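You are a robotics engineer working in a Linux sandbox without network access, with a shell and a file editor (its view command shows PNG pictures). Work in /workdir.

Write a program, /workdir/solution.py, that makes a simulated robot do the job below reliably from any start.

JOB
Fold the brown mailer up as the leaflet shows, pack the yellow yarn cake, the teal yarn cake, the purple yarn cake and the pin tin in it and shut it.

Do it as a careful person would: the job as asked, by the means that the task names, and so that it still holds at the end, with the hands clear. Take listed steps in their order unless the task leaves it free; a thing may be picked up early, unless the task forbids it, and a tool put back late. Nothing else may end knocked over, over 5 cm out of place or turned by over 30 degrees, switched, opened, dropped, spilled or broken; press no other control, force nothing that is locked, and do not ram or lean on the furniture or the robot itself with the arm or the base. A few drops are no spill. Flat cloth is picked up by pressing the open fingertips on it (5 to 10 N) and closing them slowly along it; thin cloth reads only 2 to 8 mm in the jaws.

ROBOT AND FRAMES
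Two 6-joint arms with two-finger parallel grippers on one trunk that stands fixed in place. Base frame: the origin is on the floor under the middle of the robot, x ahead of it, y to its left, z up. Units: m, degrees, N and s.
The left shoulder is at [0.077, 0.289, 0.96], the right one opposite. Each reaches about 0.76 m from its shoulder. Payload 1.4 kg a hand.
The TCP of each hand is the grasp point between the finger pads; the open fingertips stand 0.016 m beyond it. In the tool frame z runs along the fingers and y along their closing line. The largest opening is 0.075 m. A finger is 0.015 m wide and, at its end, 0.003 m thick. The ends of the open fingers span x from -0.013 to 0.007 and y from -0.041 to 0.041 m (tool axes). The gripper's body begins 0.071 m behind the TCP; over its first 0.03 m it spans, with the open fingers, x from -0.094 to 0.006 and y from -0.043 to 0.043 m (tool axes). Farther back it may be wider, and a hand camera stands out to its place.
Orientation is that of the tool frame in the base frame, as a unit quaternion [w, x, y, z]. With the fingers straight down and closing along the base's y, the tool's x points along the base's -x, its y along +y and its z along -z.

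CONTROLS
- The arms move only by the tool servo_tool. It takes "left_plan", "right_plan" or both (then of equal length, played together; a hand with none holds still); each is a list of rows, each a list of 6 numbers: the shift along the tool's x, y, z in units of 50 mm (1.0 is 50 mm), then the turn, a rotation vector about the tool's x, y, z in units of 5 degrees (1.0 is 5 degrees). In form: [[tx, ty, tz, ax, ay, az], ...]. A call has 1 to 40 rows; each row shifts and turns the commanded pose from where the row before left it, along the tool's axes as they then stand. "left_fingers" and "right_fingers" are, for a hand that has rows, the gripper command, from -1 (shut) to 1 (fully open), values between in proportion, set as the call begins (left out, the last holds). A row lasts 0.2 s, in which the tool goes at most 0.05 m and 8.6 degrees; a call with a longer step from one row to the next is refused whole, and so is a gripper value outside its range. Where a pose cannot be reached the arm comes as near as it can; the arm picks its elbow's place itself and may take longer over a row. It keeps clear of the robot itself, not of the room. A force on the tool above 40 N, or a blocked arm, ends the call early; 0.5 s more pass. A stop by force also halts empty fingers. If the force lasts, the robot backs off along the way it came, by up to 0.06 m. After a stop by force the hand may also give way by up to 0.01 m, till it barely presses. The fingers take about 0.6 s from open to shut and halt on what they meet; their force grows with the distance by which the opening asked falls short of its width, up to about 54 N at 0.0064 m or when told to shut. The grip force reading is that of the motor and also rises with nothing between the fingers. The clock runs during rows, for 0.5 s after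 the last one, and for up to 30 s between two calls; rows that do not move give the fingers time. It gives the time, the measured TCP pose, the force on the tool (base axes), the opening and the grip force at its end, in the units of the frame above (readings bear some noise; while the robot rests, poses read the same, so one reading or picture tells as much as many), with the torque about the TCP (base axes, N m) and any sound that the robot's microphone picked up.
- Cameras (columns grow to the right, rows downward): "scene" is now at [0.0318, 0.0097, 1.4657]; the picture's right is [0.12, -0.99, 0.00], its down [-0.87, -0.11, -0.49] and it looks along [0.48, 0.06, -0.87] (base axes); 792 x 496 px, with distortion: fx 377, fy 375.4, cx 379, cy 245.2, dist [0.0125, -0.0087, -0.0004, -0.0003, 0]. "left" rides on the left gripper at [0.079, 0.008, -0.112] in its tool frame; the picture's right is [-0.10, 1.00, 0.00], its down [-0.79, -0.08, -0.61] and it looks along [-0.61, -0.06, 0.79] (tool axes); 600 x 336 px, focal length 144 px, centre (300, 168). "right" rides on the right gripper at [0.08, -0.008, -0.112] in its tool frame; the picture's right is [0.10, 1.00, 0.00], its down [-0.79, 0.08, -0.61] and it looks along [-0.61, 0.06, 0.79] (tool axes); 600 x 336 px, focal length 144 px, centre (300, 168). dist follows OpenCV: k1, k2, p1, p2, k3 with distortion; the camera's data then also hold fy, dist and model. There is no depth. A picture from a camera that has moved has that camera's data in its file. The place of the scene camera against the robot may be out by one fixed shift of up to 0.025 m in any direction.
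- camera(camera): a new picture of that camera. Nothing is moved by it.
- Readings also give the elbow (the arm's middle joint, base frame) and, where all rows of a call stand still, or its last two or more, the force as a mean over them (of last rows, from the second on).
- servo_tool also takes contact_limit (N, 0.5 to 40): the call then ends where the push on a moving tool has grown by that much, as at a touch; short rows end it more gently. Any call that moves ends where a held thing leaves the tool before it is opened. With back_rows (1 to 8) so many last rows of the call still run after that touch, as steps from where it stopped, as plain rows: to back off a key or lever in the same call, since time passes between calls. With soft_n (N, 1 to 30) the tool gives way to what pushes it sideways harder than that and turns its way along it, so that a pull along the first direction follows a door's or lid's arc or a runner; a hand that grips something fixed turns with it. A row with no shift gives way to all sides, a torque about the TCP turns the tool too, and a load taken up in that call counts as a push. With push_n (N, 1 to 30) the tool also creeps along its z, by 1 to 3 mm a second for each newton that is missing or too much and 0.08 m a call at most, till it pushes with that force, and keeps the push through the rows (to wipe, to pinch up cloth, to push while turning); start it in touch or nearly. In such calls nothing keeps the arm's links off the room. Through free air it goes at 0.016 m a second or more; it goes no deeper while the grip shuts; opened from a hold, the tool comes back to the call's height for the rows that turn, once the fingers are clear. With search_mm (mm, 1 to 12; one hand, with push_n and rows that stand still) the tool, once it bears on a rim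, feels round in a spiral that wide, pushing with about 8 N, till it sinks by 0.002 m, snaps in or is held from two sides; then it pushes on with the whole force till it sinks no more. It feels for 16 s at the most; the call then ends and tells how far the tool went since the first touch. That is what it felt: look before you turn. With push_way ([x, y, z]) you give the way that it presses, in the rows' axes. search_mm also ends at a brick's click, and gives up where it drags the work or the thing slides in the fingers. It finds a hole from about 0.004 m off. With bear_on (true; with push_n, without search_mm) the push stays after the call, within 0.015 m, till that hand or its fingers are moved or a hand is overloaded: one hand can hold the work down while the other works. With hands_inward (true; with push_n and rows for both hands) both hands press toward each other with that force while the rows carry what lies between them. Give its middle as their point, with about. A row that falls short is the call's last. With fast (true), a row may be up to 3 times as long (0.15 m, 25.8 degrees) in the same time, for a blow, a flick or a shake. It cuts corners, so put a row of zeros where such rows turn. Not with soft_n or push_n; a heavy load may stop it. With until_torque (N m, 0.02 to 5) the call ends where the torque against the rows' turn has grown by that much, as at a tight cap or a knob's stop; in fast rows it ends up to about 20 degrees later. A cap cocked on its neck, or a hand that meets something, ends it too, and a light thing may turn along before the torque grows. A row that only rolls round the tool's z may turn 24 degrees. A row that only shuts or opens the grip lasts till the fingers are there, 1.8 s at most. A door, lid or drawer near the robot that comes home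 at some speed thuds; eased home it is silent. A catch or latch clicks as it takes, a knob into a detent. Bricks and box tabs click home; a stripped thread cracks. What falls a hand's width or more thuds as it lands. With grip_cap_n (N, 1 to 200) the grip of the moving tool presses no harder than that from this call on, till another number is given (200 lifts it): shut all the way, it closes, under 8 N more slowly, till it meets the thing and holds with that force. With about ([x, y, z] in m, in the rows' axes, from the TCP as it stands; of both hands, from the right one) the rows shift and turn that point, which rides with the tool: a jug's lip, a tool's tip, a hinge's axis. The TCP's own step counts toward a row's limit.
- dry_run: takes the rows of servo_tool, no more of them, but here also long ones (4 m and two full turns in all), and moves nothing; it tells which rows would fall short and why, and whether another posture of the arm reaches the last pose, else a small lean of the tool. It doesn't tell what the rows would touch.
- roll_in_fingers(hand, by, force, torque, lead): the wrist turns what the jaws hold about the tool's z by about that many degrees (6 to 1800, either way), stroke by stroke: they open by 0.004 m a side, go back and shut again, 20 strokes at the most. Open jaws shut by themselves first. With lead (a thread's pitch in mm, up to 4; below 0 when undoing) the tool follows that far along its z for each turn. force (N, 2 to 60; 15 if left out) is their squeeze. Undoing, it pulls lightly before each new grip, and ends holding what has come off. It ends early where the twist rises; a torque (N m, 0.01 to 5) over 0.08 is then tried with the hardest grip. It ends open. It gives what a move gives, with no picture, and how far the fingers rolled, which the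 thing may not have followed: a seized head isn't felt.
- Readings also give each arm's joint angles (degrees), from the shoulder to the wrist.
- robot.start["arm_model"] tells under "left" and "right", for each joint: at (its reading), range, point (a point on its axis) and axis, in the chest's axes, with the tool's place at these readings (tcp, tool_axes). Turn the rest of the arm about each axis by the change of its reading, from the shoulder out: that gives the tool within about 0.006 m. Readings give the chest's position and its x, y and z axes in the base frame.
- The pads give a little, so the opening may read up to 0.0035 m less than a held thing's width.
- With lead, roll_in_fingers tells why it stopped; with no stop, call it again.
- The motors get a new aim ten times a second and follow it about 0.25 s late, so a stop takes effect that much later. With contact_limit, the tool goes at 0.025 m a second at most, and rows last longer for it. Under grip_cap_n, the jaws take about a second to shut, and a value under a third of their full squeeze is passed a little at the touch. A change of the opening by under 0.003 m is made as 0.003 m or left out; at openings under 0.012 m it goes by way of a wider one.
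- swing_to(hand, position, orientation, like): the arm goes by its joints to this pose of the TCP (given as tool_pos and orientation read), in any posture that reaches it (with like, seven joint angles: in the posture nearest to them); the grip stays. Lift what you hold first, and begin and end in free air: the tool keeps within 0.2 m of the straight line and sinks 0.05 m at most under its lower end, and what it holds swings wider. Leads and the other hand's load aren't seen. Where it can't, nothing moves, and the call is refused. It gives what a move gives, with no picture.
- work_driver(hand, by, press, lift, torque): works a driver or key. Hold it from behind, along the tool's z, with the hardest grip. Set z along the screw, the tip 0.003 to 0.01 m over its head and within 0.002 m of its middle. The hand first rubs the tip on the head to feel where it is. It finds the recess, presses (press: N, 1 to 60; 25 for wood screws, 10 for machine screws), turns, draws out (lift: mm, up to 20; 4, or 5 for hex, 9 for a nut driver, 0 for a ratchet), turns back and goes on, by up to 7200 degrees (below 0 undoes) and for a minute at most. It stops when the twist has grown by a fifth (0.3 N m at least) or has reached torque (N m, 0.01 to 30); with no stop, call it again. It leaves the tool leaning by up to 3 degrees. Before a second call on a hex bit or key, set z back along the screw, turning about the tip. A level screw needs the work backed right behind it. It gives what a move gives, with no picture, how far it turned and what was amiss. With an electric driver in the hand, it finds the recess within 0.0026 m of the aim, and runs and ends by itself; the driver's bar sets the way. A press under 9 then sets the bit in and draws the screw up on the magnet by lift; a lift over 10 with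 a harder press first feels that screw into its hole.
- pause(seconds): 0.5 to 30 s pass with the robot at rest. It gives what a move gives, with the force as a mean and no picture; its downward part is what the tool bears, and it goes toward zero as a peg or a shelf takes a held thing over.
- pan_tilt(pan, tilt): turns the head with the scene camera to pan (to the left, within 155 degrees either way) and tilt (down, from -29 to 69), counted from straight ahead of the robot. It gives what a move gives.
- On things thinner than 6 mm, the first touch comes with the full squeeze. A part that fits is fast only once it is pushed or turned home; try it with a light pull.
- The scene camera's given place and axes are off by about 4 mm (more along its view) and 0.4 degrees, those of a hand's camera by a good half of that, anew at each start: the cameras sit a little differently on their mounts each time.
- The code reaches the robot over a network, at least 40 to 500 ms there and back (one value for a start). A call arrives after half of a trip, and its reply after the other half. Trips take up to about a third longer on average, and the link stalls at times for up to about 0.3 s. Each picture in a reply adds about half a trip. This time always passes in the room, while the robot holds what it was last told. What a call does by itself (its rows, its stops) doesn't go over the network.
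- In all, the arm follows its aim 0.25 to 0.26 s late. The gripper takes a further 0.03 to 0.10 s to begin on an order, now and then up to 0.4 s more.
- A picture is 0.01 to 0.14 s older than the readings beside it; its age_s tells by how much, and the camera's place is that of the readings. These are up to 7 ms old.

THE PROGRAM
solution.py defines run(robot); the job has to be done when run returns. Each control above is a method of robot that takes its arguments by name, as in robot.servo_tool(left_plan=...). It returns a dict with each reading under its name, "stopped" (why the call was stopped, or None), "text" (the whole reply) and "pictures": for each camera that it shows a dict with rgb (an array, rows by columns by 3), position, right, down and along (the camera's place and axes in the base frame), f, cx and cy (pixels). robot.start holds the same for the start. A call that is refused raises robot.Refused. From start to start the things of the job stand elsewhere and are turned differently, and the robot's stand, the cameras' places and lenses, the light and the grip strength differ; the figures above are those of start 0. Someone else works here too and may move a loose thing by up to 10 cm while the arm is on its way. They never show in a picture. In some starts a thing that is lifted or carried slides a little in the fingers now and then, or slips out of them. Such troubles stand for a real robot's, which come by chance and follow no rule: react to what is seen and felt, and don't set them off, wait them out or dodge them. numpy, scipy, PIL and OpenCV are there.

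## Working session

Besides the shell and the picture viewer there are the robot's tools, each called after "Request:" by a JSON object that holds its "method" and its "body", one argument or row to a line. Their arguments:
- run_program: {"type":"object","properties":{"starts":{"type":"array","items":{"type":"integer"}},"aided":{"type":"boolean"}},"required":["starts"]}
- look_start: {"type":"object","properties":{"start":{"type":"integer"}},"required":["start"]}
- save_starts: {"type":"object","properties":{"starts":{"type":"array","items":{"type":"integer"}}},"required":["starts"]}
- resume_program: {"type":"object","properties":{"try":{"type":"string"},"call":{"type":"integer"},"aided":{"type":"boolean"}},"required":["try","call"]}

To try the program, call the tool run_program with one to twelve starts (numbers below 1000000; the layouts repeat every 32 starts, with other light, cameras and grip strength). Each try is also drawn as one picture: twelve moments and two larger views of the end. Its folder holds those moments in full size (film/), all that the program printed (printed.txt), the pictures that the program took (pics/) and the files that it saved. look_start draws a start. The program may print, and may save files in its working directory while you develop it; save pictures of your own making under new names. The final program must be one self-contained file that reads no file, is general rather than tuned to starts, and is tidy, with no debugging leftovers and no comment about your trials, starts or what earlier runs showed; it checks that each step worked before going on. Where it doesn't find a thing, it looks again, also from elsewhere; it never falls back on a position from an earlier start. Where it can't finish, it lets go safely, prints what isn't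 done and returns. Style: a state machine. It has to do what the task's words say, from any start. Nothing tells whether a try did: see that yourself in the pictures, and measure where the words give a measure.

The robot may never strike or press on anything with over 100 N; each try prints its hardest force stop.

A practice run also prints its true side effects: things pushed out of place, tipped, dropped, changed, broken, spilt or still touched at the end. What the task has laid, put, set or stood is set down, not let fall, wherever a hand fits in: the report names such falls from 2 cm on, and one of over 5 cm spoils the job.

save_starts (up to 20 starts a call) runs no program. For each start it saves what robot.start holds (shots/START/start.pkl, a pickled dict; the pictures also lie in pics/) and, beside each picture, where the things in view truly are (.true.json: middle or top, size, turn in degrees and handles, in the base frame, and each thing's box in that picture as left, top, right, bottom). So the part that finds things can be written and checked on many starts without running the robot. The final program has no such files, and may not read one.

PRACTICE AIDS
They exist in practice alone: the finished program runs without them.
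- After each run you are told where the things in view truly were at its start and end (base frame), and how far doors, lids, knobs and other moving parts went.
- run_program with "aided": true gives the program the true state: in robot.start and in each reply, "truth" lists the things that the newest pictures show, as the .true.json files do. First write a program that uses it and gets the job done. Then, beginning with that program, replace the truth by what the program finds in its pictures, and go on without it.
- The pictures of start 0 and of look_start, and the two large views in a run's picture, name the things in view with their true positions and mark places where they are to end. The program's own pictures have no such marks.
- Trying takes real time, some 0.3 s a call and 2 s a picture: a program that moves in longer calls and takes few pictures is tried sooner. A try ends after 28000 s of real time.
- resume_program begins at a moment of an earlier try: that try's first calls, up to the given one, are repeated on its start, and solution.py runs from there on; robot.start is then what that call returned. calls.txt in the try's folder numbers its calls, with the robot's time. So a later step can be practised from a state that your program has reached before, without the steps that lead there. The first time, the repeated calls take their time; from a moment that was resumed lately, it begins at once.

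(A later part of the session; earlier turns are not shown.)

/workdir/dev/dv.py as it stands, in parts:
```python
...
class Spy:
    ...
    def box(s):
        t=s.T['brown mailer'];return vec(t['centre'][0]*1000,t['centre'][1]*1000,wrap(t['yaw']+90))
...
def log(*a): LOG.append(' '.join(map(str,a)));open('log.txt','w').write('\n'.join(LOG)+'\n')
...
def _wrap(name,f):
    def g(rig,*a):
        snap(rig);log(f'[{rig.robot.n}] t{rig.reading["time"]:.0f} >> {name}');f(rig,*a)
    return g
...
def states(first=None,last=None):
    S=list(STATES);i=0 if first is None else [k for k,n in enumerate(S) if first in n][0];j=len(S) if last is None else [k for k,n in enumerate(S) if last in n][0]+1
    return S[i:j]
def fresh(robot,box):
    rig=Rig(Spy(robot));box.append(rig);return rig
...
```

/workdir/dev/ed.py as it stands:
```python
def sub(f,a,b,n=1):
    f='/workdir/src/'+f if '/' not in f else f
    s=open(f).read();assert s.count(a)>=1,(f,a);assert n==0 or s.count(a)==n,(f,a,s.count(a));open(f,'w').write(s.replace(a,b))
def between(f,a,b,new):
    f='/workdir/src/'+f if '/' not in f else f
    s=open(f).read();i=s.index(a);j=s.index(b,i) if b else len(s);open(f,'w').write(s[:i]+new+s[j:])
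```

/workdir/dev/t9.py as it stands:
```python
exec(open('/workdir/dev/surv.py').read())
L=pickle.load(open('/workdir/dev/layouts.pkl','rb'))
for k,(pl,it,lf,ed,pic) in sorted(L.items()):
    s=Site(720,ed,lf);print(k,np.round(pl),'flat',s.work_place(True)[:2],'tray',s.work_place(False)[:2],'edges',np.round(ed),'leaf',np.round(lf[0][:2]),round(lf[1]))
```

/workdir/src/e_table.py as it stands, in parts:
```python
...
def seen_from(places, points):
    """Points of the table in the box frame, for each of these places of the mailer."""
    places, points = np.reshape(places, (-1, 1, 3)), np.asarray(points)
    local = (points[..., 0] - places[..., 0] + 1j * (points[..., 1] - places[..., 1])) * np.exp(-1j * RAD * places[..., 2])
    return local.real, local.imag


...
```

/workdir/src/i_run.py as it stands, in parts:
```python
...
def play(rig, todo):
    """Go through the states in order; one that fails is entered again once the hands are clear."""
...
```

View /workdir/runs/110_start66/film.png

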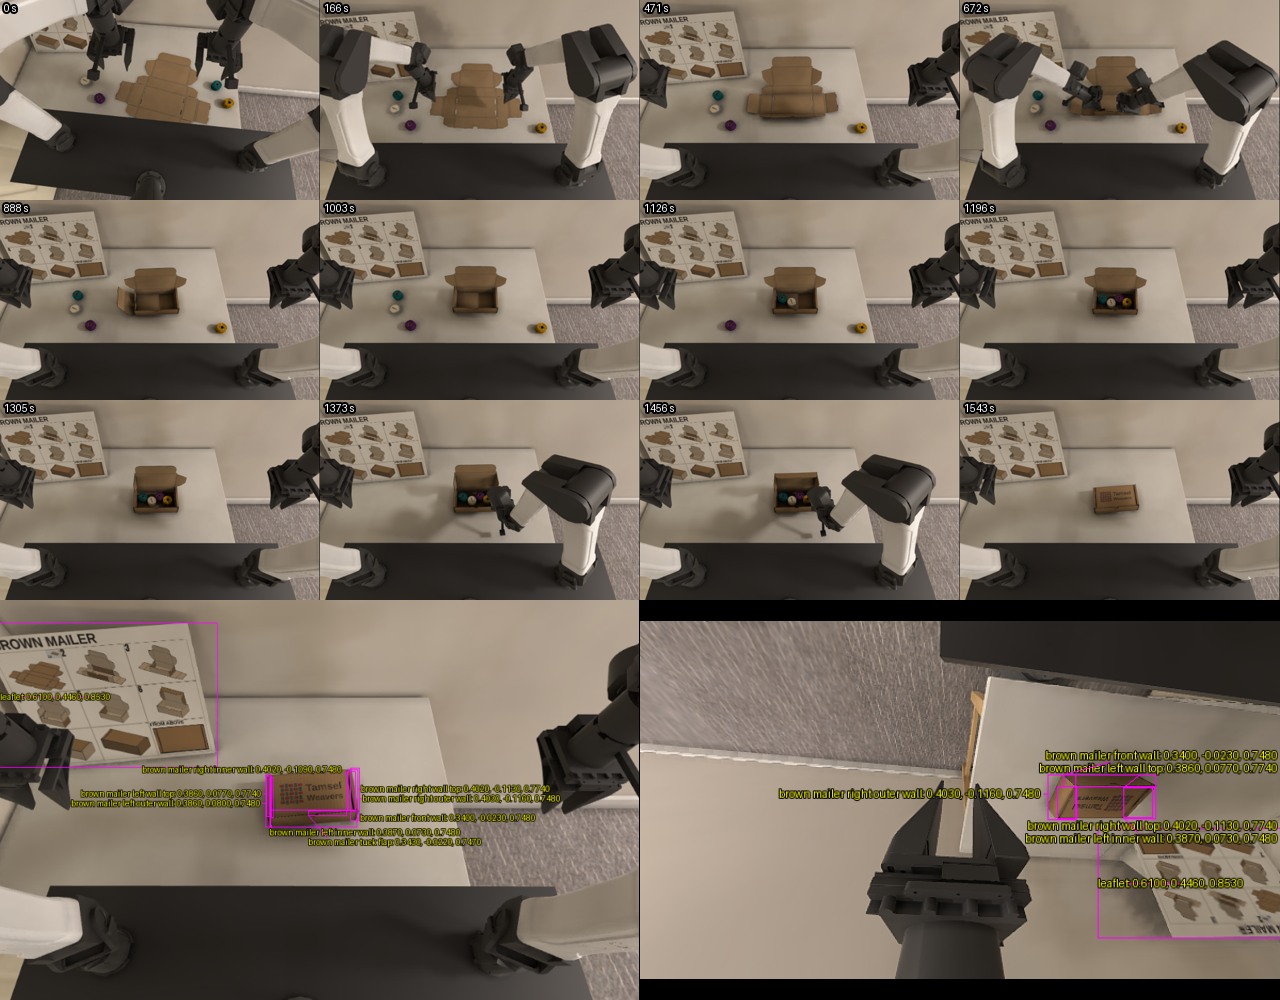

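```bash
cd /workdir; python3 - <<'EOF'
exec(open('/workdir/dev/ed.py').read())
between('src/g_pack.py',"    log('   packed'","    if foot is not None and","")
s=open('dev/dv.py').read()
s+='''
_pack=pack
def _packlog(rig):
    _pack(rig);n=rig.site.packed[-1];s=rig.robot
    if n in s.T: log('   packed',n,np.ravel(seen_from(s.box(),[vec(*s.T[n]['centre'])*1000])),s.T[n].get('tilt'))
for _k in STATES:
    if _k.startswith('pack'): STATES[_k]=(STATES[_k][0],_wrap(_k,_packlog))
'''
open('dev/dv.py','w').write(s)
EOF
cat > dev/build.sh <<'EOF'
#!/bin/sh
cd /workdir; cat src/*.py > solution.py; python3 -m py_compile solution.py && python3 -m pyflakes solution.py 2>/dev/null; wc -l solution.py; cp solution.py old/build_$(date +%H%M).py
EOF
cat > dev/devsol.sh <<'EOF'
#!/bin/sh
cat > /workdir/solution.py <<'E2'
exec(open('/workdir/dev/dv.py').read())
@dev
def run(robot,box):
    play(fresh(robot,box),states())
E2
EOF
chmod +x dev/*.sh; dev/build.sh; grep -n "log(" solution.py; cat src/b_worlds.py; python3 dev/t9.py | cut -c1-150
```

```text
1907 solution.py
220:    return np.log((rgb[..., 0] + 4) / (rgb[..., 2] + 4))
432:THINGS = {  # height, and hue against the table's: log(red / green), log(green / blue)
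450:        shade = np.log((sample(view.rgb, self.pixels) + 4) / (table_colour(view, pose, height) + 4))


# ---------------------------------------------------------------- finding things

RADIUS = 21.0
THINGS = {  # height, and hue against the table's: log(red / green), log(green / blue)
    "pin tin": (20, (0.03, 0.08)),
    "purple yarn cake": (28, (0.66, -0.73)),
    "yellow yarn cake": (28, (0.25, 1.42)),
    "teal yarn cake": (28, (-1.1, -0.07)),
}
BROWN = (0.16, 0.24)


class Plan:
    """A view flattened onto a level plane (rows along x, columns along y), its colours set against the table's."""

    def __init__(self, view, pose, height, centre, half, cell):
        xs, ys = (middle + np.arange(-span, span + 0.1, cell) for middle, span in zip(centre, half))
        self.cell = cell
        self.points = np.stack(np.meshgrid(xs, ys, [height], indexing="ij"), -1)[:, :, 0]
        self.pixels = view.project(self.points, pose)
        self.seen = view.inside(self.pixels, 1) & ((self.points - pose[0]) @ pose[1][:, 2] > 20)
        shade = np.log((sample(view.rgb, self.pixels) + 4) / (table_colour(view, pose, height) + 4))
        self.hue, self.light = shade[..., :2] - shade[..., 1:], shade[..., 1]

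    def like(self, hue, tolerance, darkest=-9):
        return self.seen & (np.linalg.norm(self.hue - hue, axis=-1) < tolerance) & (self.light > darkest)

    def brown(self):
        return self.like(BROWN, 0.12, -1.3)

    def bare(self):
        return self.like((0, 0), 0.07, -0.8)


def table_colour(view, pose, height):
    """The table is the commonest pale thing within the arms' reach."""
    points = np.stack(np.meshgrid(np.arange(250, 650, 8), np.arange(-350, 450, 8), [height]), -1).reshape(-1, 3)
    pixels = view.project(points, pose)
    keep = view.inside(pixels) & ((points - pose[0]) @ pose[1][:, 2] > 20)
    colours = sample(view.rgb, pixels[keep]) if keep.sum() > 200 else view.rgb.reshape(-1, 3)
    low, high = np.percentile(colours[:, 2], (60, 85))
    return np.median(colours[(colours[:, 2] >= low) & (colours[:, 2] <= high)], axis=0)


def match_mailer(view, belief, centre, half, yaws):
    """The place and yaw at which the mailer, folded as it is believed to be, best covers what is brown."""
    pose, size = belief.camera(view), 380
    plan = Plan(view, pose, belief["table"][0], centre, np.add(half, size), 4)
    evidence = plan.brown().astype(np.float32) - plan.bare()
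    pose = belief.camera_on_box(view)
    model = Plan(view, pose, 0, (0, 0), (size, size), 4)
    outline = sample(draw_mailer(view, pose, panel_frames(belief.angles()), 1), model.pixels) * model.seen
    pattern = (2.0 * outline - cv2.dilate(outline, np.ones((11, 11)))).astype(np.float32)
    best = []
    for yaw in yaws:
        turned = cv2.warpAffine(pattern, cv2.getRotationMatrix2D((size / 4, size / 4), yaw, 1), pattern.shape)
        _, score, _, (column, row) = cv2.minMaxLoc(cv2.matchTemplate(evidence, turned, cv2.TM_CCORR))
        best.append((score, *plan.points[row + size // 4, column + size // 4, :2], yaw))
    return vec(*max(best)[1:])


def centroid(points):
    """The middle and the area of the convex hull of these pixels."""
    moments = cv2.moments(cv2.convexHull(points.astype(np.float32)))
    area = max(moments["m00"], 1e-6)
    return vec(moments["m10"], moments["m01"]) / area, area


def find_yarn(pose, plan, allowed, height, hue):
    """Where a yarn cake stands: its blob of colour is matched with the outline of a cylinder."""
    mask = cv2.medianBlur((plan.like(hue, 0.5 * np.linalg.norm(hue)) & allowed).astype(np.uint8), 3)
    count, labels, stats, _ = cv2.connectedComponentsWithStats(cv2.dilate(mask, np.ones((3, 3))))
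    if count < 2:
        return None
    blob = (labels == 1 + stats[1:, cv2.CC_STAT_AREA].argmax()) & (mask > 0)
    middle, area = centroid(plan.points[blob][:, :2])
    around = np.array([(*rz(angle)[:2, 0] * (RADIUS - 1), z) for angle in range(0, 360, 15) for z in (2, height - 1)])
    level = plan.points[0, 0, 2]
    foot = vec(*middle, level - height)
    for _ in range(3):
        rays = foot + around - pose[0]
        modelled, full = centroid((pose[0] + rays * (level - pose[0][2]) / rays[:, 2:])[:, :2])
        foot[:2] += middle - modelled
    return foot[:2] if 0.6 < area / full < 1.6 else None


def find_tin(plan, allowed, hue):
    """Where the tin stands: its lid is a pale disc with dark lettering and a darker ring all round it."""
    light = cv2.GaussianBlur(plan.light, (0, 0), 1.5 / plan.cell)

    def ring(image, radius):
        return np.array([np.roll(image, np.round(rz(angle)[:2, 0] * radius / plan.cell).astype(int), (0, 1))
                         for angle in np.arange(0, 360, 22.5)])

    lid, steps = ring(light, 16), np.minimum(ring(light, 17) - ring(light, 24), 0.4)
    pale = ring(plan.like(hue, 0.25, -0.8), 16).mean(0) > 0.8
    lettered = np.median(lid, axis=0) - cv2.blur(light, (14 // plan.cell + 1,) * 2) > 0.02
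    even = np.ptp(np.percentile(lid, (20, 80), axis=0), axis=0) < 0.15
    clear = (np.abs(ring(light, 36) - ring(light, 42)) < 0.12).mean(0) > 0.4
    score = np.where(allowed & pale & lettered & even & clear, np.percentile(steps, 20, axis=0) + steps.mean(0), 0) / 2
    near = np.linalg.norm(plan.points - plan.points.reshape(-1, 3)[score.argmax()], axis=-1) < 6
    weight = np.maximum(score - 0.8 * score.max(), 0) * near
    return np.average(plan.points[near][:, :2], axis=0, weights=weight[near]) if score.max() > 0.125 else None


def find_thing(view, belief, site, name, centre=(450, 0), half=(300, 600)):
    """The foot of a thing that stands on the table within this window, or None."""
    (height, hue), pose, table = THINGS[name], belief.camera(view), belief["table"][0]
    plan = Plan(view, pose, table + height, centre[:2], half, 2 if half[0] > 150 else 1)
    allowed = (site.inland(plan.points) > -15) & (site.off_leaflet(plan.points) > -5)
    place = find_tin(plan, allowed, hue) if name == "pin tin" else find_yarn(pose, plan, allowed, height, hue)
    return None if place is None else vec(*place, table)


def find_table(view, belief):
    """How far the table reaches towards the robot (x) and to the right (y); beyond lies a darker, grained floor."""
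    plan = Plan(view, belief.camera(view), belief["table"][0], (400, -50), (260, 550), 2)
    grain = cv2.blur(np.abs(plan.light - cv2.blur(plan.light, (5, 5))), (5, 5))
    top = (plan.bare() & (grain < 0.02)).astype(float) - (~plan.brown() & ((grain > 0.03) | (plan.light < -1)))
    xs, ys = plan.points[:, 0, 0], plan.points[0, :, 1]

    def edge(profile, places):
        rise = np.convolve(profile, np.r_[np.ones(12), -np.ones(12)], "valid")
        return places[rise.argmax() + 12]

    front = edge(top[xs < 400][:, np.abs(ys - 100) < 350].mean(1), xs)
    return front, edge(top[(xs > front) & (xs < front + 120)][:, ys < -200].mean(0), ys)


def find_leaflet(view, belief):
    """The near right corner of the leaflet's stand and its yaw, from the large brown drawing in that corner."""
    plan = Plan(view, belief.camera(view), belief["table"][0], (680, 250), (220, 350), 2)
    mailer = draw_mailer(view, belief.camera_on_box(view), panel_frames(belief.angles()), 1)
    mask = plan.like((0.22, 0.32), 0.22, -1.8) & (sample(cv2.dilate(mailer, np.ones((7, 7))), plan.pixels) == 0)
    count, labels, stats, _ = cv2.connectedComponentsWithStats(cv2.medianBlur(mask.astype(np.uint8), 5))
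    wide = [i for i in range(1, count) if stats[i, cv2.CC_STAT_AREA] * plan.cell ** 2 > 7500]
    if not wide:
        return None
    drawing = min((plan.points[labels == i] for i in wide), key=lambda points: points[:, :2].mean())
    yaws = np.arange(-25, 30, 0.5)
    depths = [drawing @ rz(yaw)[:, 0] for yaw in yaws]
    yaw = yaws[np.argmax([np.sum(np.clip(np.percentile(depth, 0.3) + 6 - depth, 0, 6)) for depth in depths])]
    local = drawing @ rz(yaw)
    near = np.percentile(local[:, 0], 0.3)
    right = np.percentile(local[local[:, 0] < near + 20, 1], 1)
    return rz(yaw) @ vec(near - 17, right - 22, belief["table"][0]), yaw
0 [440. -56.  -3.] flat [390. -20.] tray [390. -20.] edges [ 324. -396.] leaf [602. 132.] -4
1 [ 445. -104.   -3.] flat [390. -20.] tray [390. -20.] edges [ 276. -446.] leaf [607.  99.] -2
2 [289. -13. -10.] flat [390. -20.] tray [390. -20.] edges [ 200. -346.] leaf [538. 228.] 7
3 [320. 105.   4.] flat [390. -20.] tray [390. -20.] edges [ 228. -296.] leaf [566. 238.] 6
4 [390. -33. -18.] flat [390. -20.] tray [390. -20.] edges [ 274. -446.] leaf [609. 114.] 0
5 [305.   3.   7.] flat [390. -20.] tray [390. -20.] edges [ 206. -346.] leaf [546. 185.] 16
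6 [ 436. -224.   95.] flat [390. -20.] tray [390. -75.] edges [ 226. -498.] leaf [555.  70.] 0
7 [476. -74.   0.] flat [390. -20.] tray [390. -20.] edges [ 278. -396.] leaf [637. 186.] 4
8 [ 488. -113.  116.] flat [390. -20.] tray [390. -20.] edges [ 274. -396.] leaf [546. 178.] -10
9 [499.   0. 104.] flat [390. -20.] tray [390. -20.] edges [ 272. -346.] leaf [634. 216.] -2
10 [461. -19. -16.] flat [390. -20.] tray [390. -20.] edges [ 274. -398.] leaf [595. 178.] -6
11 [385. -40. -49.] flat [390. -20.] tray [375. -25.] edges [ 222. -446.] leaf [595.  73.] 6
12 [384. -15.  12.] flat [390. -20.] tray [390. -20.] edges [ 278 -396] leaf [642. 130.] 9
13 [434. -90. -90.] flat [390. -20.] tray [ 390. -105.] edges [ 198. -496.] leaf [533.  42.] 0
14 [375.  47. -16.] flat [390. -20.] tray [390. -20.] edges [ 202. -346.] leaf [482. 181.] -4
15 [414. -38.  13.] flat [390. -20.] tray [390. -20.] edges [ 278. -396.] leaf [619. 137.] 16
16 [334.  -5.   3.] flat [390. -20.] tray [390. -20.] edges [ 200. -394.] leaf [539. 160.] 6
17 [338. -87. -15.] flat [390. -20.] tray [390. -20.] edges [ 226. -446.] leaf [538. 137.] -2
18 [301. -89. -10.] flat [390. -20.] tray [390. -20.] edges [ 206. -396.] leaf [521. 142.] 0
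19 [ 516. -100. -115.] flat [390. -20.] tray [390. -20.] edges [ 274. -448.] leaf [641. 148.] 0
20 [325.  73.  -1.] flat [390. -20.] tray [390. -20.] edges [ 200. -346.] leaf [543. 175.] 8
21 [ 438. -264.   75.] flat [390. -20.] tray [355. -20.] edges [ 276. -496.] leaf [653. -21.] 17
22 [ 409. -106.   19.] flat [390. -20.] tray [390. -60.] edges [ 224. -446.] leaf [549.  86.] -4
23 [ 349. -102.   -6.] flat [390. -20.] tray [390. -55.] edges [ 228. -496.] leaf [510. 106.] -12
24 [396. -44.  25.] flat [390. -20.] tray [390. -20.] edges [ 276. -446.] leaf [628.  85.] 2
25 [364. -82. 135.] flat [390. -20.] tray [390. -20.] edges [ 202. -346.] leaf [525. 179.] 8
26 [439. -34.  -5.] flat [390. -20.] tray [390. -20.] edges [ 276. -396.] leaf [551. 199.] -2
27 [ 338. -255.   86.] flat [380. -20.] tray [390. -55.] edges [ 200. -446.] leaf [489. 103.] -2
28 [336.   4.  10.] flat [390. -20.] tray [390. -20.] edges [ 224. -396.] leaf [587. 188.] 0
29 [406. -74.   8.] flat [390. -20.] tray [390. -25.] edges [ 226. -446.] leaf [571. 121.] -2
30 [464.  81. -65.] flat [390. -20.] tray [390. -20.] edges [ 274. -298.] leaf [636. 235.] 16
31 [481. 110. -37.] flat [392. -20.] tray [395. -20.] edges [ 326. -296.] leaf [655. 219.] -2
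```

Request:
{"method": "run_program", "body": {
  "starts": [100,111]
}}

```text
start 100: the program ran to its end; ended at 115 s after 65 calls; force stops 0; side effects: none; picture: runs/111_start100/film.png
truly, at the start (base frame, m): brown mailer middle [0.39, -0.033, 0.721], turned -108.0 degrees; yellow yarn cake middle [0.432, -0.349, 0.734], turned 40.0 degrees; brown mailer inside top [0.394, -0.034, 0.723], turned -108.0 degrees; teal yarn cake middle [0.359, -0.402, 0.734], turned 159.0 degrees; purple yarn cake middle [0.341, 0.209, 0.734], turned 115.0 degrees; pin tin middle [0.526, 0.126, 0.73], turned -38.0 degrees; brown mailer front wall middle [0.314, -0.007, 0.721], turned to 0.0 degrees (shut 90.0, open 0.0); brown mailer right front ear middle [0.277, -0.12, 0.721], turned to -0.0 degrees (shut 90.0, open 0.0); brown mailer right inner wall middle [0.331, -0.208, 0.721], turned to 0.0 degrees (shut 90.0, open 0.0); brown mailer right wall top middle [0.341, -0.18, 0.721], turned to 0.0 degrees (shut 90.0, open 0.0); brown mailer left front ear middle [0.352, 0.104, 0.721], turned to -0.0 degrees (shut 90.0, open 0.0); brown mailer right outer wall middle [0.35, -0.151, 0.721], turned to -0.0 degrees (shut 90.0, open 0.0); brown mailer right back ear middle [0.427, -0.17, 0.721], turned to 0.0 degrees (shut 90.0, open 0.0); brown mailer left outer wall middle [0.429, 0.086, 0.721], turned to -0.0 degrees (shut 90.0, open 0.0); brown mailer left wall top middle [0.439, 0.114, 0.721], turned to 0.0 degrees (shut 90.0, open 0.0); brown mailer left inner wall middle [0.448, 0.142, 0.721], turned to 0.0 degrees (shut 90.0, open 0.0)
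truly, at the end (base frame, m): brown mailer middle [0.39, -0.033, 0.721], turned -108.0 degrees; yellow yarn cake middle [0.432, -0.349, 0.734], turned 40.0 degrees; brown mailer inside top [0.394, -0.034, 0.723], turned -108.0 degrees; teal yarn cake middle [0.359, -0.402, 0.734], turned 159.0 degrees; purple yarn cake middle [0.341, 0.209, 0.734], turned 115.0 degrees; pin tin middle [0.526, 0.126, 0.73], turned -38.0 degrees; brown mailer right inner wall middle [0.331, -0.208, 0.721], turned to 0.0 degrees (shut 90.0, open 0.0); brown mailer right wall top middle [0.341, -0.18, 0.721], turned to 0.0 degrees (shut 90.0, open 0.0); brown mailer right outer wall middle [0.35, -0.151, 0.721], turned to -0.0 degrees (shut 90.0, open 0.0); brown mailer right back ear middle [0.427, -0.17, 0.721], turned to 0.0 degrees (shut 90.0, open 0.0); brown mailer right front ear middle [0.277, -0.12, 0.721], turned to -0.0 degrees (shut 90.0, open 0.0); brown mailer left front ear middle [0.352, 0.104, 0.721], turned to -0.0 degrees (shut 90.0, open 0.0); brown mailer left inner wall middle [0.448, 0.142, 0.721], turned to 0.0 degrees (shut 90.0, open 0.0); brown mailer right lid wing middle [0.508, -0.185, 0.721], turned to 0.0 degrees (shut 90.0, open 0.0); brown mailer left wall top middle [0.439, 0.114, 0.721], turned to 0.0 degrees (shut 90.0, open 0.0); brown mailer left outer wall middle [0.429, 0.086, 0.721], turned to -0.0 degrees (shut 90.0, open 0.0)
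truly, parts that move: brown mailer front wall turns from 90 (shut) to 0 (open) degrees: 0 at the start, 0 to 0 on the way, 0 at the end; brown mailer right front ear turns from 90 (shut) to 0 (open) degrees: -0 at the start, -0 to -0 on the way, -0 at the end; brown mailer right inner wall turns from 90 (shut) to 0 (open) degrees: 0 at the start, 0 to 0 on the way, 0 at the end; brown mailer right wall top turns from 90 (shut) to 0 (open) degrees: 0 at the start, 0 to 0 on the way, 0 at the end; brown mailer left front ear turns from 90 (shut) to 0 (open) degrees: -0 at the start, -0 to -0 on the way, -0 at the end; brown mailer right outer wall turns from 90 (shut) to 0 (open) degrees: -0 at the start, -0 to -0 on the way, -0 at the end; brown mailer right back ear turns from 90 (shut) to 0 (open) degrees: 0 at the start, 0 to 0 on the way, 0 at the end; brown mailer left outer wall turns from 90 (shut) to 0 (open) degrees: -0 at the start, -0 to -0 on the way, -0 at the end
Could not gauge the arms at the work place: the pin tin was not where the hand went for it
Could not gauge the arms at the work place: the pin tin was not where the hand went for it
Could not gauge the arms at the work place: the pin tin was not where the hand went for it
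Could not gauge the arms at the work place: the pin tin was not where the hand went for it
Not done: gauge the arms at the work place; lift the front edge; lift the lid's edge; lift the right edge; lift the left edge; raise the back wall; raise the front wall; crease the front wall; fold the right ears in; fold the left ears in; raise the left wall; raise the right wall; roll the right wall over; roll the left wall over; pack the first thing; pack the second thing; pack the third thing; pack the fourth thing; fold the left wing; fold the right wing; fold the tuck flap; tuck the lid in; press the lid shut

start 111: the program ran to its end; ended at 418 s after 206 calls; force stops 1, the hardest at 40 N; side effects: yarn cake yellow on the floor; picture: runs/111_start111/film.png
truly, at the start (base frame, m): brown mailer middle [0.414, -0.038, 0.721], turned -77.0 degrees; yellow yarn cake middle [0.305, -0.268, 0.734], turned 55.0 degrees; brown mailer inside top [0.418, -0.037, 0.723], turned -77.0 degrees; teal yarn cake middle [0.646, -0.208, 0.734], turned 55.0 degrees; purple yarn cake middle [0.406, 0.213, 0.734], turned -110.0 degrees; pin tin middle [0.367, 0.306, 0.73], turned 99.0 degrees; brown mailer right front ear middle [0.364, -0.172, 0.721], turned to -0.0 degrees (shut 90.0, open 0.0); brown mailer right wall top middle [0.45, -0.189, 0.721], turned to 0.0 degrees (shut 90.0, open 0.0); brown mailer right inner wall middle [0.456, -0.217, 0.721], turned to 0.0 degrees (shut 90.0, open 0.0); brown mailer right outer wall middle [0.443, -0.16, 0.721], turned to -0.0 degrees (shut 90.0, open 0.0); brown mailer right back ear middle [0.518, -0.135, 0.721], turned to 0.0 degrees (shut 90.0, open 0.0); brown mailer front wall middle [0.336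, -0.057, 0.721], turned to 0.0 degrees (shut 90.0, open 0.0); brown mailer left inner wall middle [0.372, 0.141, 0.721], turned to 0.0 degrees (shut 90.0, open 0.0); brown mailer left wall top middle [0.379, 0.113, 0.721], turned to 0.0 degrees (shut 90.0, open 0.0); brown mailer left front ear middle [0.31, 0.059, 0.721], turned to -0.0 degrees (shut 90.0, open 0.0); brown mailer back wall middle [0.493, -0.02, 0.721], turned to -0.0 degrees (shut 90.0, open 0.0)
truly, at the end (base frame, m): brown mailer middle [0.359, -0.302, 0.722], turned -145.0 degrees; yellow yarn cake middle [0.469, -0.638, 0.014], turned 112.0 degrees; brown mailer inside top [0.361, -0.305, 0.723], turned -145.0 degrees; teal yarn cake middle [0.601, -0.363, 0.734], turned 56.0 degrees; purple yarn cake middle [0.423, 0.347, 0.734], turned -79.0 degrees; pin tin middle [0.351, 0.349, 0.73], turned 160.0 degrees; brown mailer right front ear middle [0.224, -0.316, 0.744], turned to -0.1 degrees (shut 90.0, open 0.0); brown mailer right outer wall middle [0.256, -0.373, 0.721], turned to -0.1 degrees (shut 90.0, open 0.0); brown mailer right back ear middle [0.307, -0.434, 0.722], turned to -0.1 degrees (shut 90.0, open 0.0); brown mailer right wall top middle [0.232, -0.39, 0.721], turned to -0.1 degrees (shut 90.0, open 0.0); brown mailer right inner wall middle [0.208, -0.407, 0.721], turned to 0.2 degrees (shut 90.0, open 0.0); brown mailer front wall middle [0.321, -0.248, 0.745], turned to 64.8 degrees (shut 90.0, open 0.0); brown mailer right lid wing middle [0.363, -0.494, 0.721], turned to 0.1 degrees (shut 90.0, open 0.0); brown mailer back wall middle [0.405, -0.368, 0.722], turned to -0.2 degrees (shut 90.0, open 0.0); brown mailer lid middle [0.45, -0.433, 0.721], turned to -0.6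 degrees (shut 90.0, open 0.0); brown mailer tuck flap middle [0.493, -0.494, 0.721], turned to 0.2 degrees (shut 90.0, open 0.0)
truly, parts that move: brown mailer right front ear turns from 90 (shut) to 0 (open) degrees: -0 at the start, -0.1 to -0 on the way, -0.1 at the end; brown mailer right wall top turns from 90 (shut) to 0 (open) degrees: 0 at the start, -0.1 to 0.2 on the way, -0.1 at the end; brown mailer right inner wall turns from 90 (shut) to 0 (open) degrees: 0 at the start, 0 to 0.2 on the way, 0.2 at the end; brown mailer right outer wall turns from 90 (shut) to 0 (open) degrees: -0 at the start, -0.1 to 0.5 on the way, -0.1 at the end; brown mailer right back ear turns from 90 (shut) to 0 (open) degrees: 0 at the start, -0.1 to 0.1 on the way, -0.1 at the end; brown mailer front wall turns from 90 (shut) to 0 (open) degrees: 0 at the start, 0 to 115.6 on the way, 64.8 at the end; brown mailer left inner wall turns from 90 (shut) to 0 (open) degrees: 0 at the start, 0 to 0.1 on the way, 0.1 at the end; brown mailer left wall top turns from 90 (shut) to 0 (open) degrees: 0 at the start, -0.1 to 0.2 on the way, 0.1 at the end
Could not lift the front edge: the front stands at 15 degrees only
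Could not lift the front edge: stopped in row 2 (right hand): the force on the tool passed its limit at 40 N (the readings are from after the stop); the commanded pose is now the measured one
Could not lift the front edge: the mailer is not to be seen
Could not lift the front edge: the mailer is not to be seen
Not done: lift the front edge; lift the lid's edge; lift the right edge; lift the left edge; raise the back wall; raise the front wall; crease the front wall; fold the right ears in; fold the left ears in; raise the left wall; raise the right wall; roll the right wall over; roll the left wall over; pack the first thing; pack the second thing; pack the third thing; pack the fourth thing; fold the left wing; fold the right wing; fold the tuck flap; tuck the lid in; press the lid shut
```

```bash
cd /workdir; cat runs/111_*/printed.txt | cut -c1-200
```

```text
Could not gauge the arms at the work place: the pin tin was not where the hand went for it
Could not gauge the arms at the work place: the pin tin was not where the hand went for it
Could not gauge the arms at the work place: the pin tin was not where the hand went for it
Could not gauge the arms at the work place: the pin tin was not where the hand went for it
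Not done: gauge the arms at the work place; lift the front edge; lift the lid's edge; lift the right edge; lift the left edge; raise the back wall; raise the front wall; crease the front wall; fold th
Could not lift the front edge: the front stands at 15 degrees only
Could not lift the front edge: stopped in row 2 (right hand): the force on the tool passed its limit at 40 N (the readings are from after the stop); the commanded pose is now the measured one
Could not lift the front edge: the mailer is not to be seen
Could not lift the front edge: the mailer is not to be seen
Not done: lift the front edge; lift the lid's edge; lift the right edge; lift the left edge; raise the back wall; raise the front wall; crease the front wall; fold the right ears in; fold the left ear
```

View /workdir/runs/111_start111/film.png

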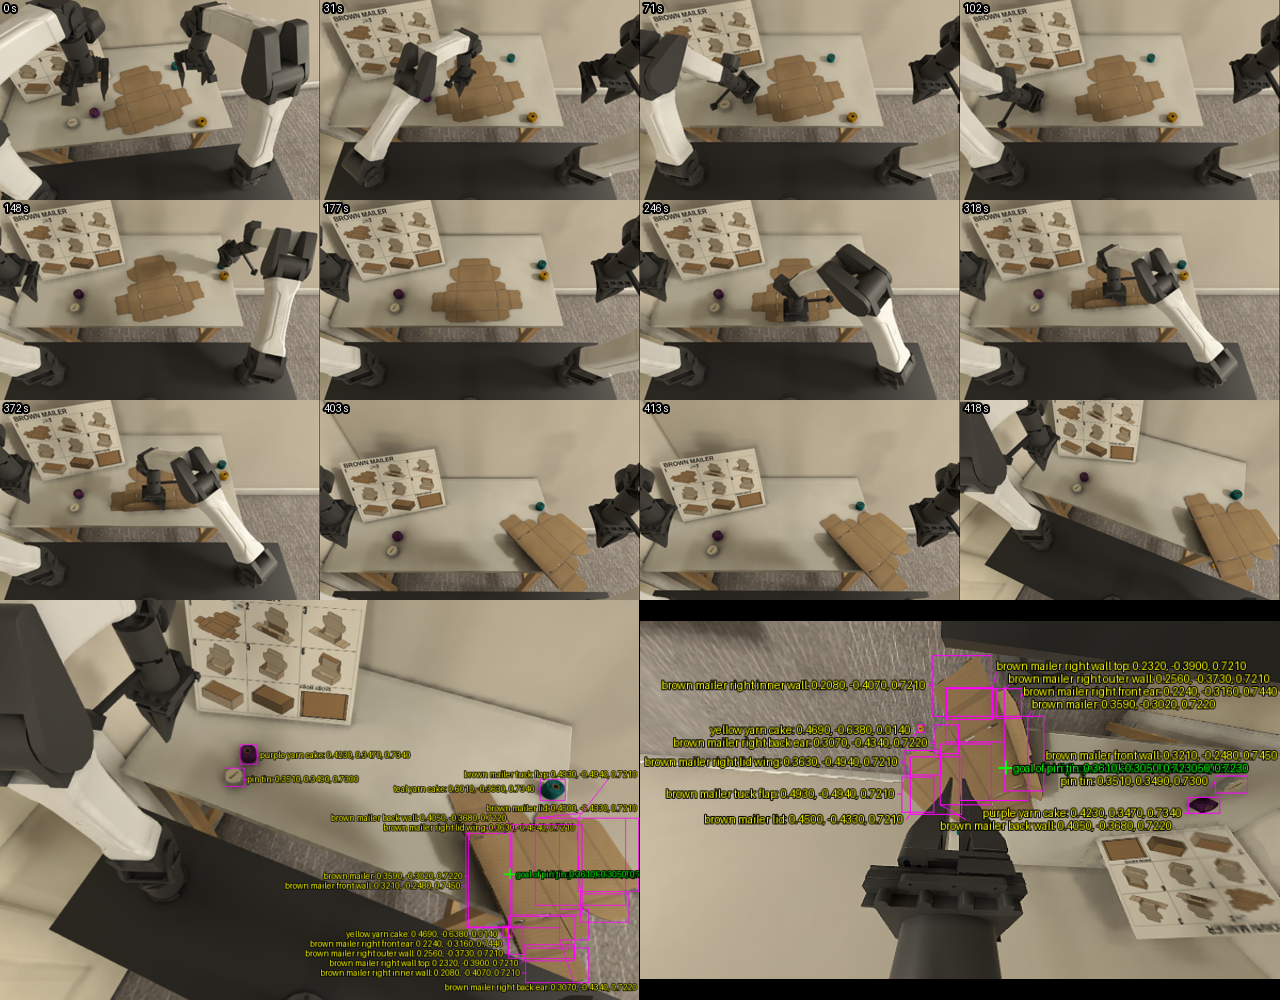

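```bash
cd /workdir; ls runs/111_start100/pics | grep png | tr '\n' ' '; echo; ls runs/111_start111/pics | grep png | tr '\n' ' '; echo; sed -n '95,206p' runs/111_start111/calls.txt | awk '{printf "%s:%s:%s ", $1,$2,substr($4,1,3)}'; cat dev/mont.py dev/ov.py
```

```text
000_left.png 000_right.png 000_scene.png 006_scene.png 007_scene.png 009_left.png 012_left.png 014_left.png 017_left.png 019_left.png 022_left.png 026_right.png 028_right.png 031_right.png 033_right.png 036_right.png 038_right.png 041_scene.png 042_scene.png 043_scene.png 045_left.png 052_scene.png 053_scene.png 056_left.png 062_scene.png 063_scene.png 065_left.png 072_scene.png 073_scene.png 075_left.png 
000_left.png 000_right.png 000_scene.png 006_scene.png 007_scene.png 009_left.png 012_left.png 014_left.png 017_left.png 019_left.png 022_left.png 026_right.png 028_right.png 031_right.png 033_right.png 036_right.png 039_right.png 041_scene.png 042_scene.png 043_scene.png 045_left.png 056_scene.png 059_left.png 070_scene.png 072_right.png 083_scene.png 085_right.png 098_scene.png 109_scene.png 110_scene.png 112_left.png 114_left.png 117_left.png 119_left.png 121_left.png 124_left.png 127_right.png 130_right.png 132_right.png 134_right.png 137_right.png 139_right.png 141_scene.png 142_scene.png 143_scene.png 165_scene.png 166_scene.png 191_scene.png 202_scene.png 227_scene.png 229_scene.png 231_scene.png 233_scene.png 235_scene.png 237_scene.png 239_scene.png 241_scene.png 
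95:193.8:cam 96:196.6:ser 97:196.9:cam 98:200.6:ser 99:200.9:cam 100:204.8:ser 101:208.6:ser 102:208.9:cam 103:212.3:ser 104:212.6:cam 105:215.8:ser 106:216.1:cam 107:220.7:ser 108:221.0:cam 109:223.8:ser 110:224.1:cam 111:227.8:ser 112:228.2:cam 113:231.9:ser 114:232.2:cam 115:232.9:cam 116:233.6:cam 117:238.3:ser 118:240.4:ser 119:242.2:ser 120:245.1:ser 121:246.5:ser 122:251.1:ser 123:253.0:ser 124:255.4:ser 125:257.5:ser 126:258.7:ser 127:260.0:ser 128:261.9:ser 129:264.7:ser 130:266.1:ser 131:270.6:ser 132:272.4:ser 133:274.6:ser 134:278.7:ser 135:279.0:cam 136:279.8:cam 137:284.7:ser 138:286.7:ser 139:288.0:ser 140:289.8:ser 141:292.6:ser 142:294.1:ser 143:298.4:ser 144:300.2:ser 145:302.6:ser 146:304.7:ser 147:305.9:ser 148:307.1:ser 149:309.0:ser 150:311.8:ser 151:313.2:ser 152:317.7:ser 153:318.8:ser 154:320.5:ser 155:322.1:ser 156:324.8:ser 157:328.9:ser 158:330.0:swi 159:330.3:cam 160:335.4:ser 161:338.0:ser 162:339.6:ser 163:341.3:ser 164:342.9:ser 165:344.6:ser 166:346.6:ser 167:349.5:ser 168:350.5:swi 169:350.9:cam 170:355.8:ser 171:357.8:ser 172:359.1:ser 173:360.3:ser 174:361.5:ser 175:363.4:ser 176:366.5:ser 177:367.9:ser 178:372.2:ser 179:374.1:ser 180:376.5:ser 181:378.5:ser 182:379.7:ser 183:381.0:ser 184:382.2:ser 185:384.0:ser 186:386.9:ser 187:388.3:ser 188:392.8:ser 189:394.6:ser 190:396.8:ser 191:400.5:ser 192:400.8:cam 193:402.8:pan 194:403.1:cam 195:405.2:pan 196:405.5:cam 197:407.9:pan 198:408.2:cam 199:410.3:pan 200:410.6:cam 201:412.4:pan 202:412.7:cam 203:414.7:pan 204:415.0:cam 205:417.2:pan 206:417.5:cam import sys,glob,os
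from PIL import Image, ImageDraw
# usage: mont.py run cols scale [crop l,t,r,b] names...
runs=sorted(glob.glob('/workdir/runs/*'),key=lambda p:int(os.path.basename(p).split('_')[0]))
run=runs[int(sys.argv[1])] if sys.argv[1].startswith('-') else glob.glob(f'/workdir/runs/{int(sys.argv[1]):03d}_*')[0]
cols=int(sys.argv[2]);sc=float(sys.argv[3]);names=sys.argv[4:];crop=None
if ',' in names[0]: crop=tuple(map(int,names[0].split(',')));names=names[1:]
fs=[]
for n in names:
    sl=slice(None)
    if ':' in n:
        n,*a=n.split(':'); sl=slice(*[int(x) if x else None for x in a])
    fs+=sorted(glob.glob(f'{run}/pics/*{n}*.png'),key=lambda p:int(os.path.basename(p).split('_')[0]))[sl]
ims=[]
for f in fs:
    im=Image.open(f).convert('RGB')
    if crop and ('scene' in f or not any('scene' in g for g in fs)): im=im.crop(crop)
    k=sc if not ims or 'scene' in f else ims[0].width/im.width;im=im.resize((int(im.width*k),int(im.height*k)),Image.LANCZOS); ImageDraw.Draw(im).text((3,3),os.path.basename(f)[:-4],fill=(255,0,0)); ims.append(im)
w=max(i.width for i in ims);h=max(i.height for i in ims)
M=Image.new('RGB',(w*min(cols,len(ims)),h*((len(ims)+cols-1)//cols)))
for i,im in enumerate(ims): M.paste(im,(i%cols*w,i//cols*h))
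M.save('/workdir/dev/m.png'); print(run,M.size,len(ims))
exec(open('/workdir/dev/ck.py').read())
import json
from PIL import Image
def load_view(path):
    d=json.load(open(path[:-4]+'.json'));d['rgb']=np.array(Image.open(path).convert('RGB'));return d
class Fake:
    start=None;Refused=Exception
def rig_at(run,call):
    f=Fake();b=[];return resume(f,b,run,call)
def view_at(rig,path):
    name=path[:-4].split('_')[-1];v=View(name,load_view(path))
    if name in HANDS: v.read_tool,v.joints=rig.read_tool(name),rig.joints(name)
    return v
def topdown(v,pose,S=0.25,z=720,X=(900,100),Y=(750,-650)):
    xs,ys=np.meshgrid(np.arange(X[0],X[1],-1/S),np.arange(Y[0],Y[1],-1/S),indexing='ij')
    uv=v.project(np.stack([xs,ys,0*xs+z],-1),pose).astype(np.float32)
    return cv2.remap(v.rgb,uv[...,0],uv[...,1],cv2.INTER_LINEAR).astype(np.uint8)
```

```bash
cd /workdir; python3 - <<'EOF'
from PIL import Image
M=Image.new('RGB',(1280,960))
for i,n in enumerate(['143','165','191','202']):
    im=Image.open(f'runs/111_start111/pics/{n}_scene.png').crop((250,130,570,330)).resize((640,400),Image.LANCZOS);M.paste(im,(i%2*640,i//2*400))
M=M.crop((0,0,1280,800));M.save('dev/m.png')
M=Image.new('RGB',(1280,740))
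M.paste(Image.open('runs/111_start100/pics/043_scene.png').resize((640,400),Image.LANCZOS),(0,0))
M.paste(Image.open('runs/111_start100/pics/045_left.png'),(0,400))
M.paste(Image.open('runs/111_start100/pics/045_left.png').crop((225,100,375,230)).resize((640,555),Image.LANCZOS),(640,0))
M.save('dev/m2.png')
EOF
```

```text
(no output)
```

View /workdir/dev/m.png

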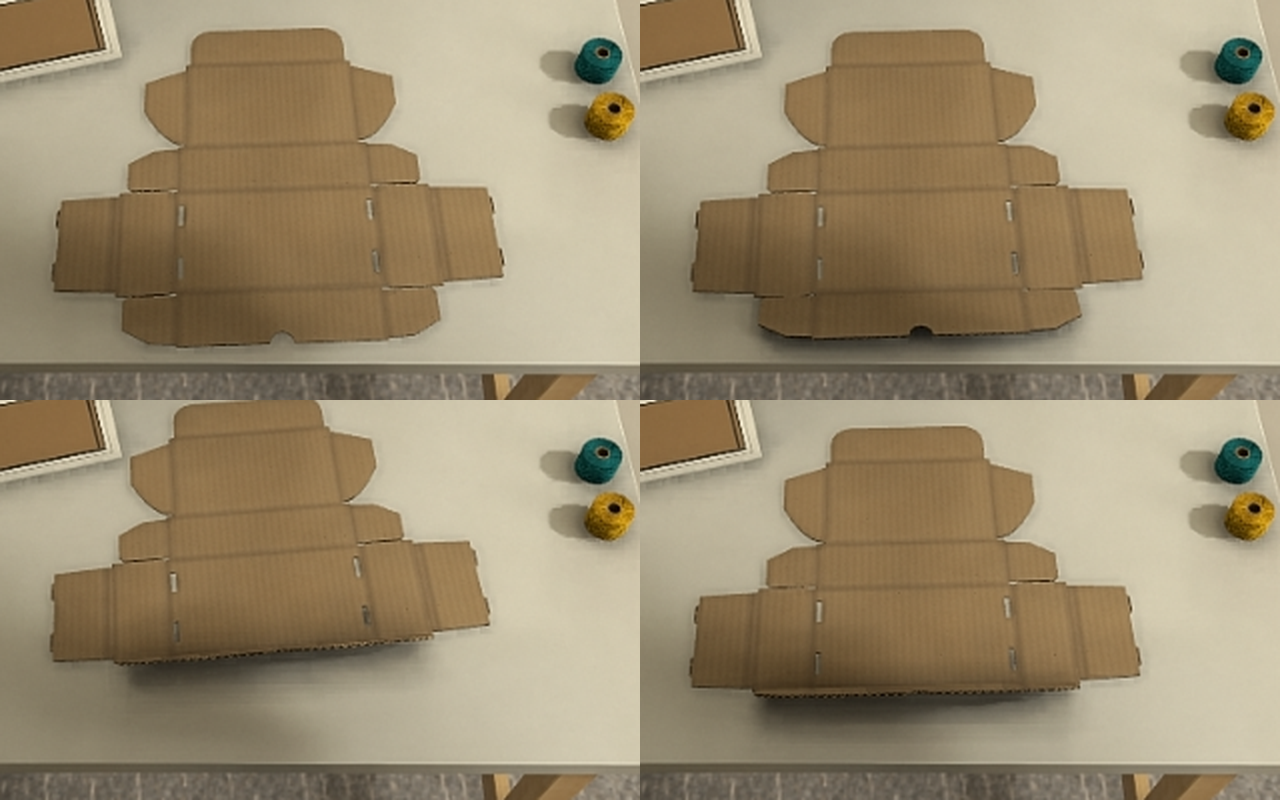

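View /workdir/dev/m2.png

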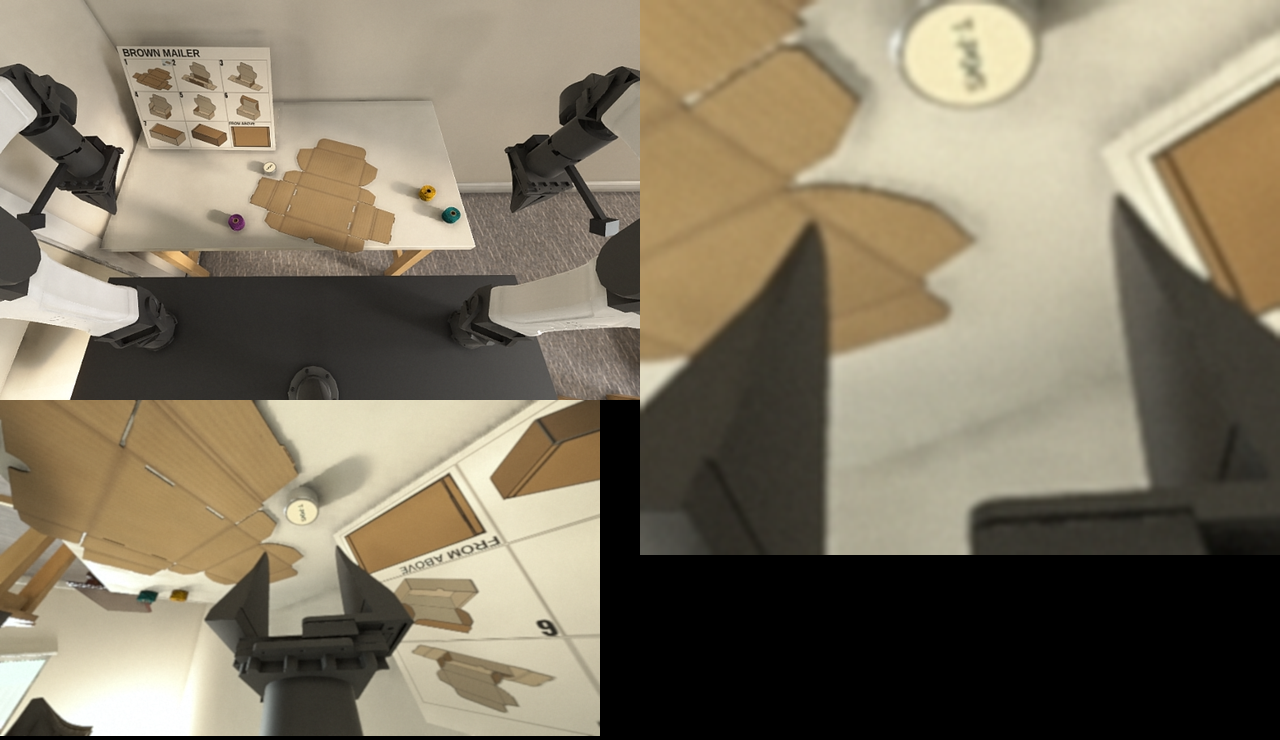

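```bash
cd /workdir; ls dev shots | tr '\n' ' '; echo; grep -l "find_thing" dev/*.py; ls runs/110*/pics | head -8; for f in $(grep -l "find_thing" dev/*.py); do echo "== $f"; head -30 $f | cut -c1-220; done
```

```text
dev: __pycache__ a.png b.png beliefs.pkl body.pkl build.sh cal_0.334.pkl cal_0.349.pkl cal_0.406.pkl calfit.pkl ck.py devsol.sh dv.py ed.py feas.py geo.py k0.py k1.py k2.py last.sh layouts.pkl lib.py load.txt m.png m2.png model.py mont.py ov.py pry_exp.py rec.py rec1.pkl rect.py side.pkl st_back140.pkl st_cal12.pkl st_cal16.pkl st_home12.pkl st_home12b.pkl st_under12.pkl st_underlid.pkl st_up12.pkl st_up12b.pkl surv.py t1.py t10.py t11.py t12.py t13.py t2.py t20.py t21.py t3.py t4.py t5.py t6.py t7.py t8.py t9.py  shots: 0 1 10 11 12 13 14 15 16 17 18 19 2 20 21 22 23 24 25 26 27 28 29 3 30 31 4 5 6 7 8 9 
148_scene.json
148_scene.png
149_scene.json
149_scene.png
171_scene.json
171_scene.png
172_scene.json
172_scene.png
```

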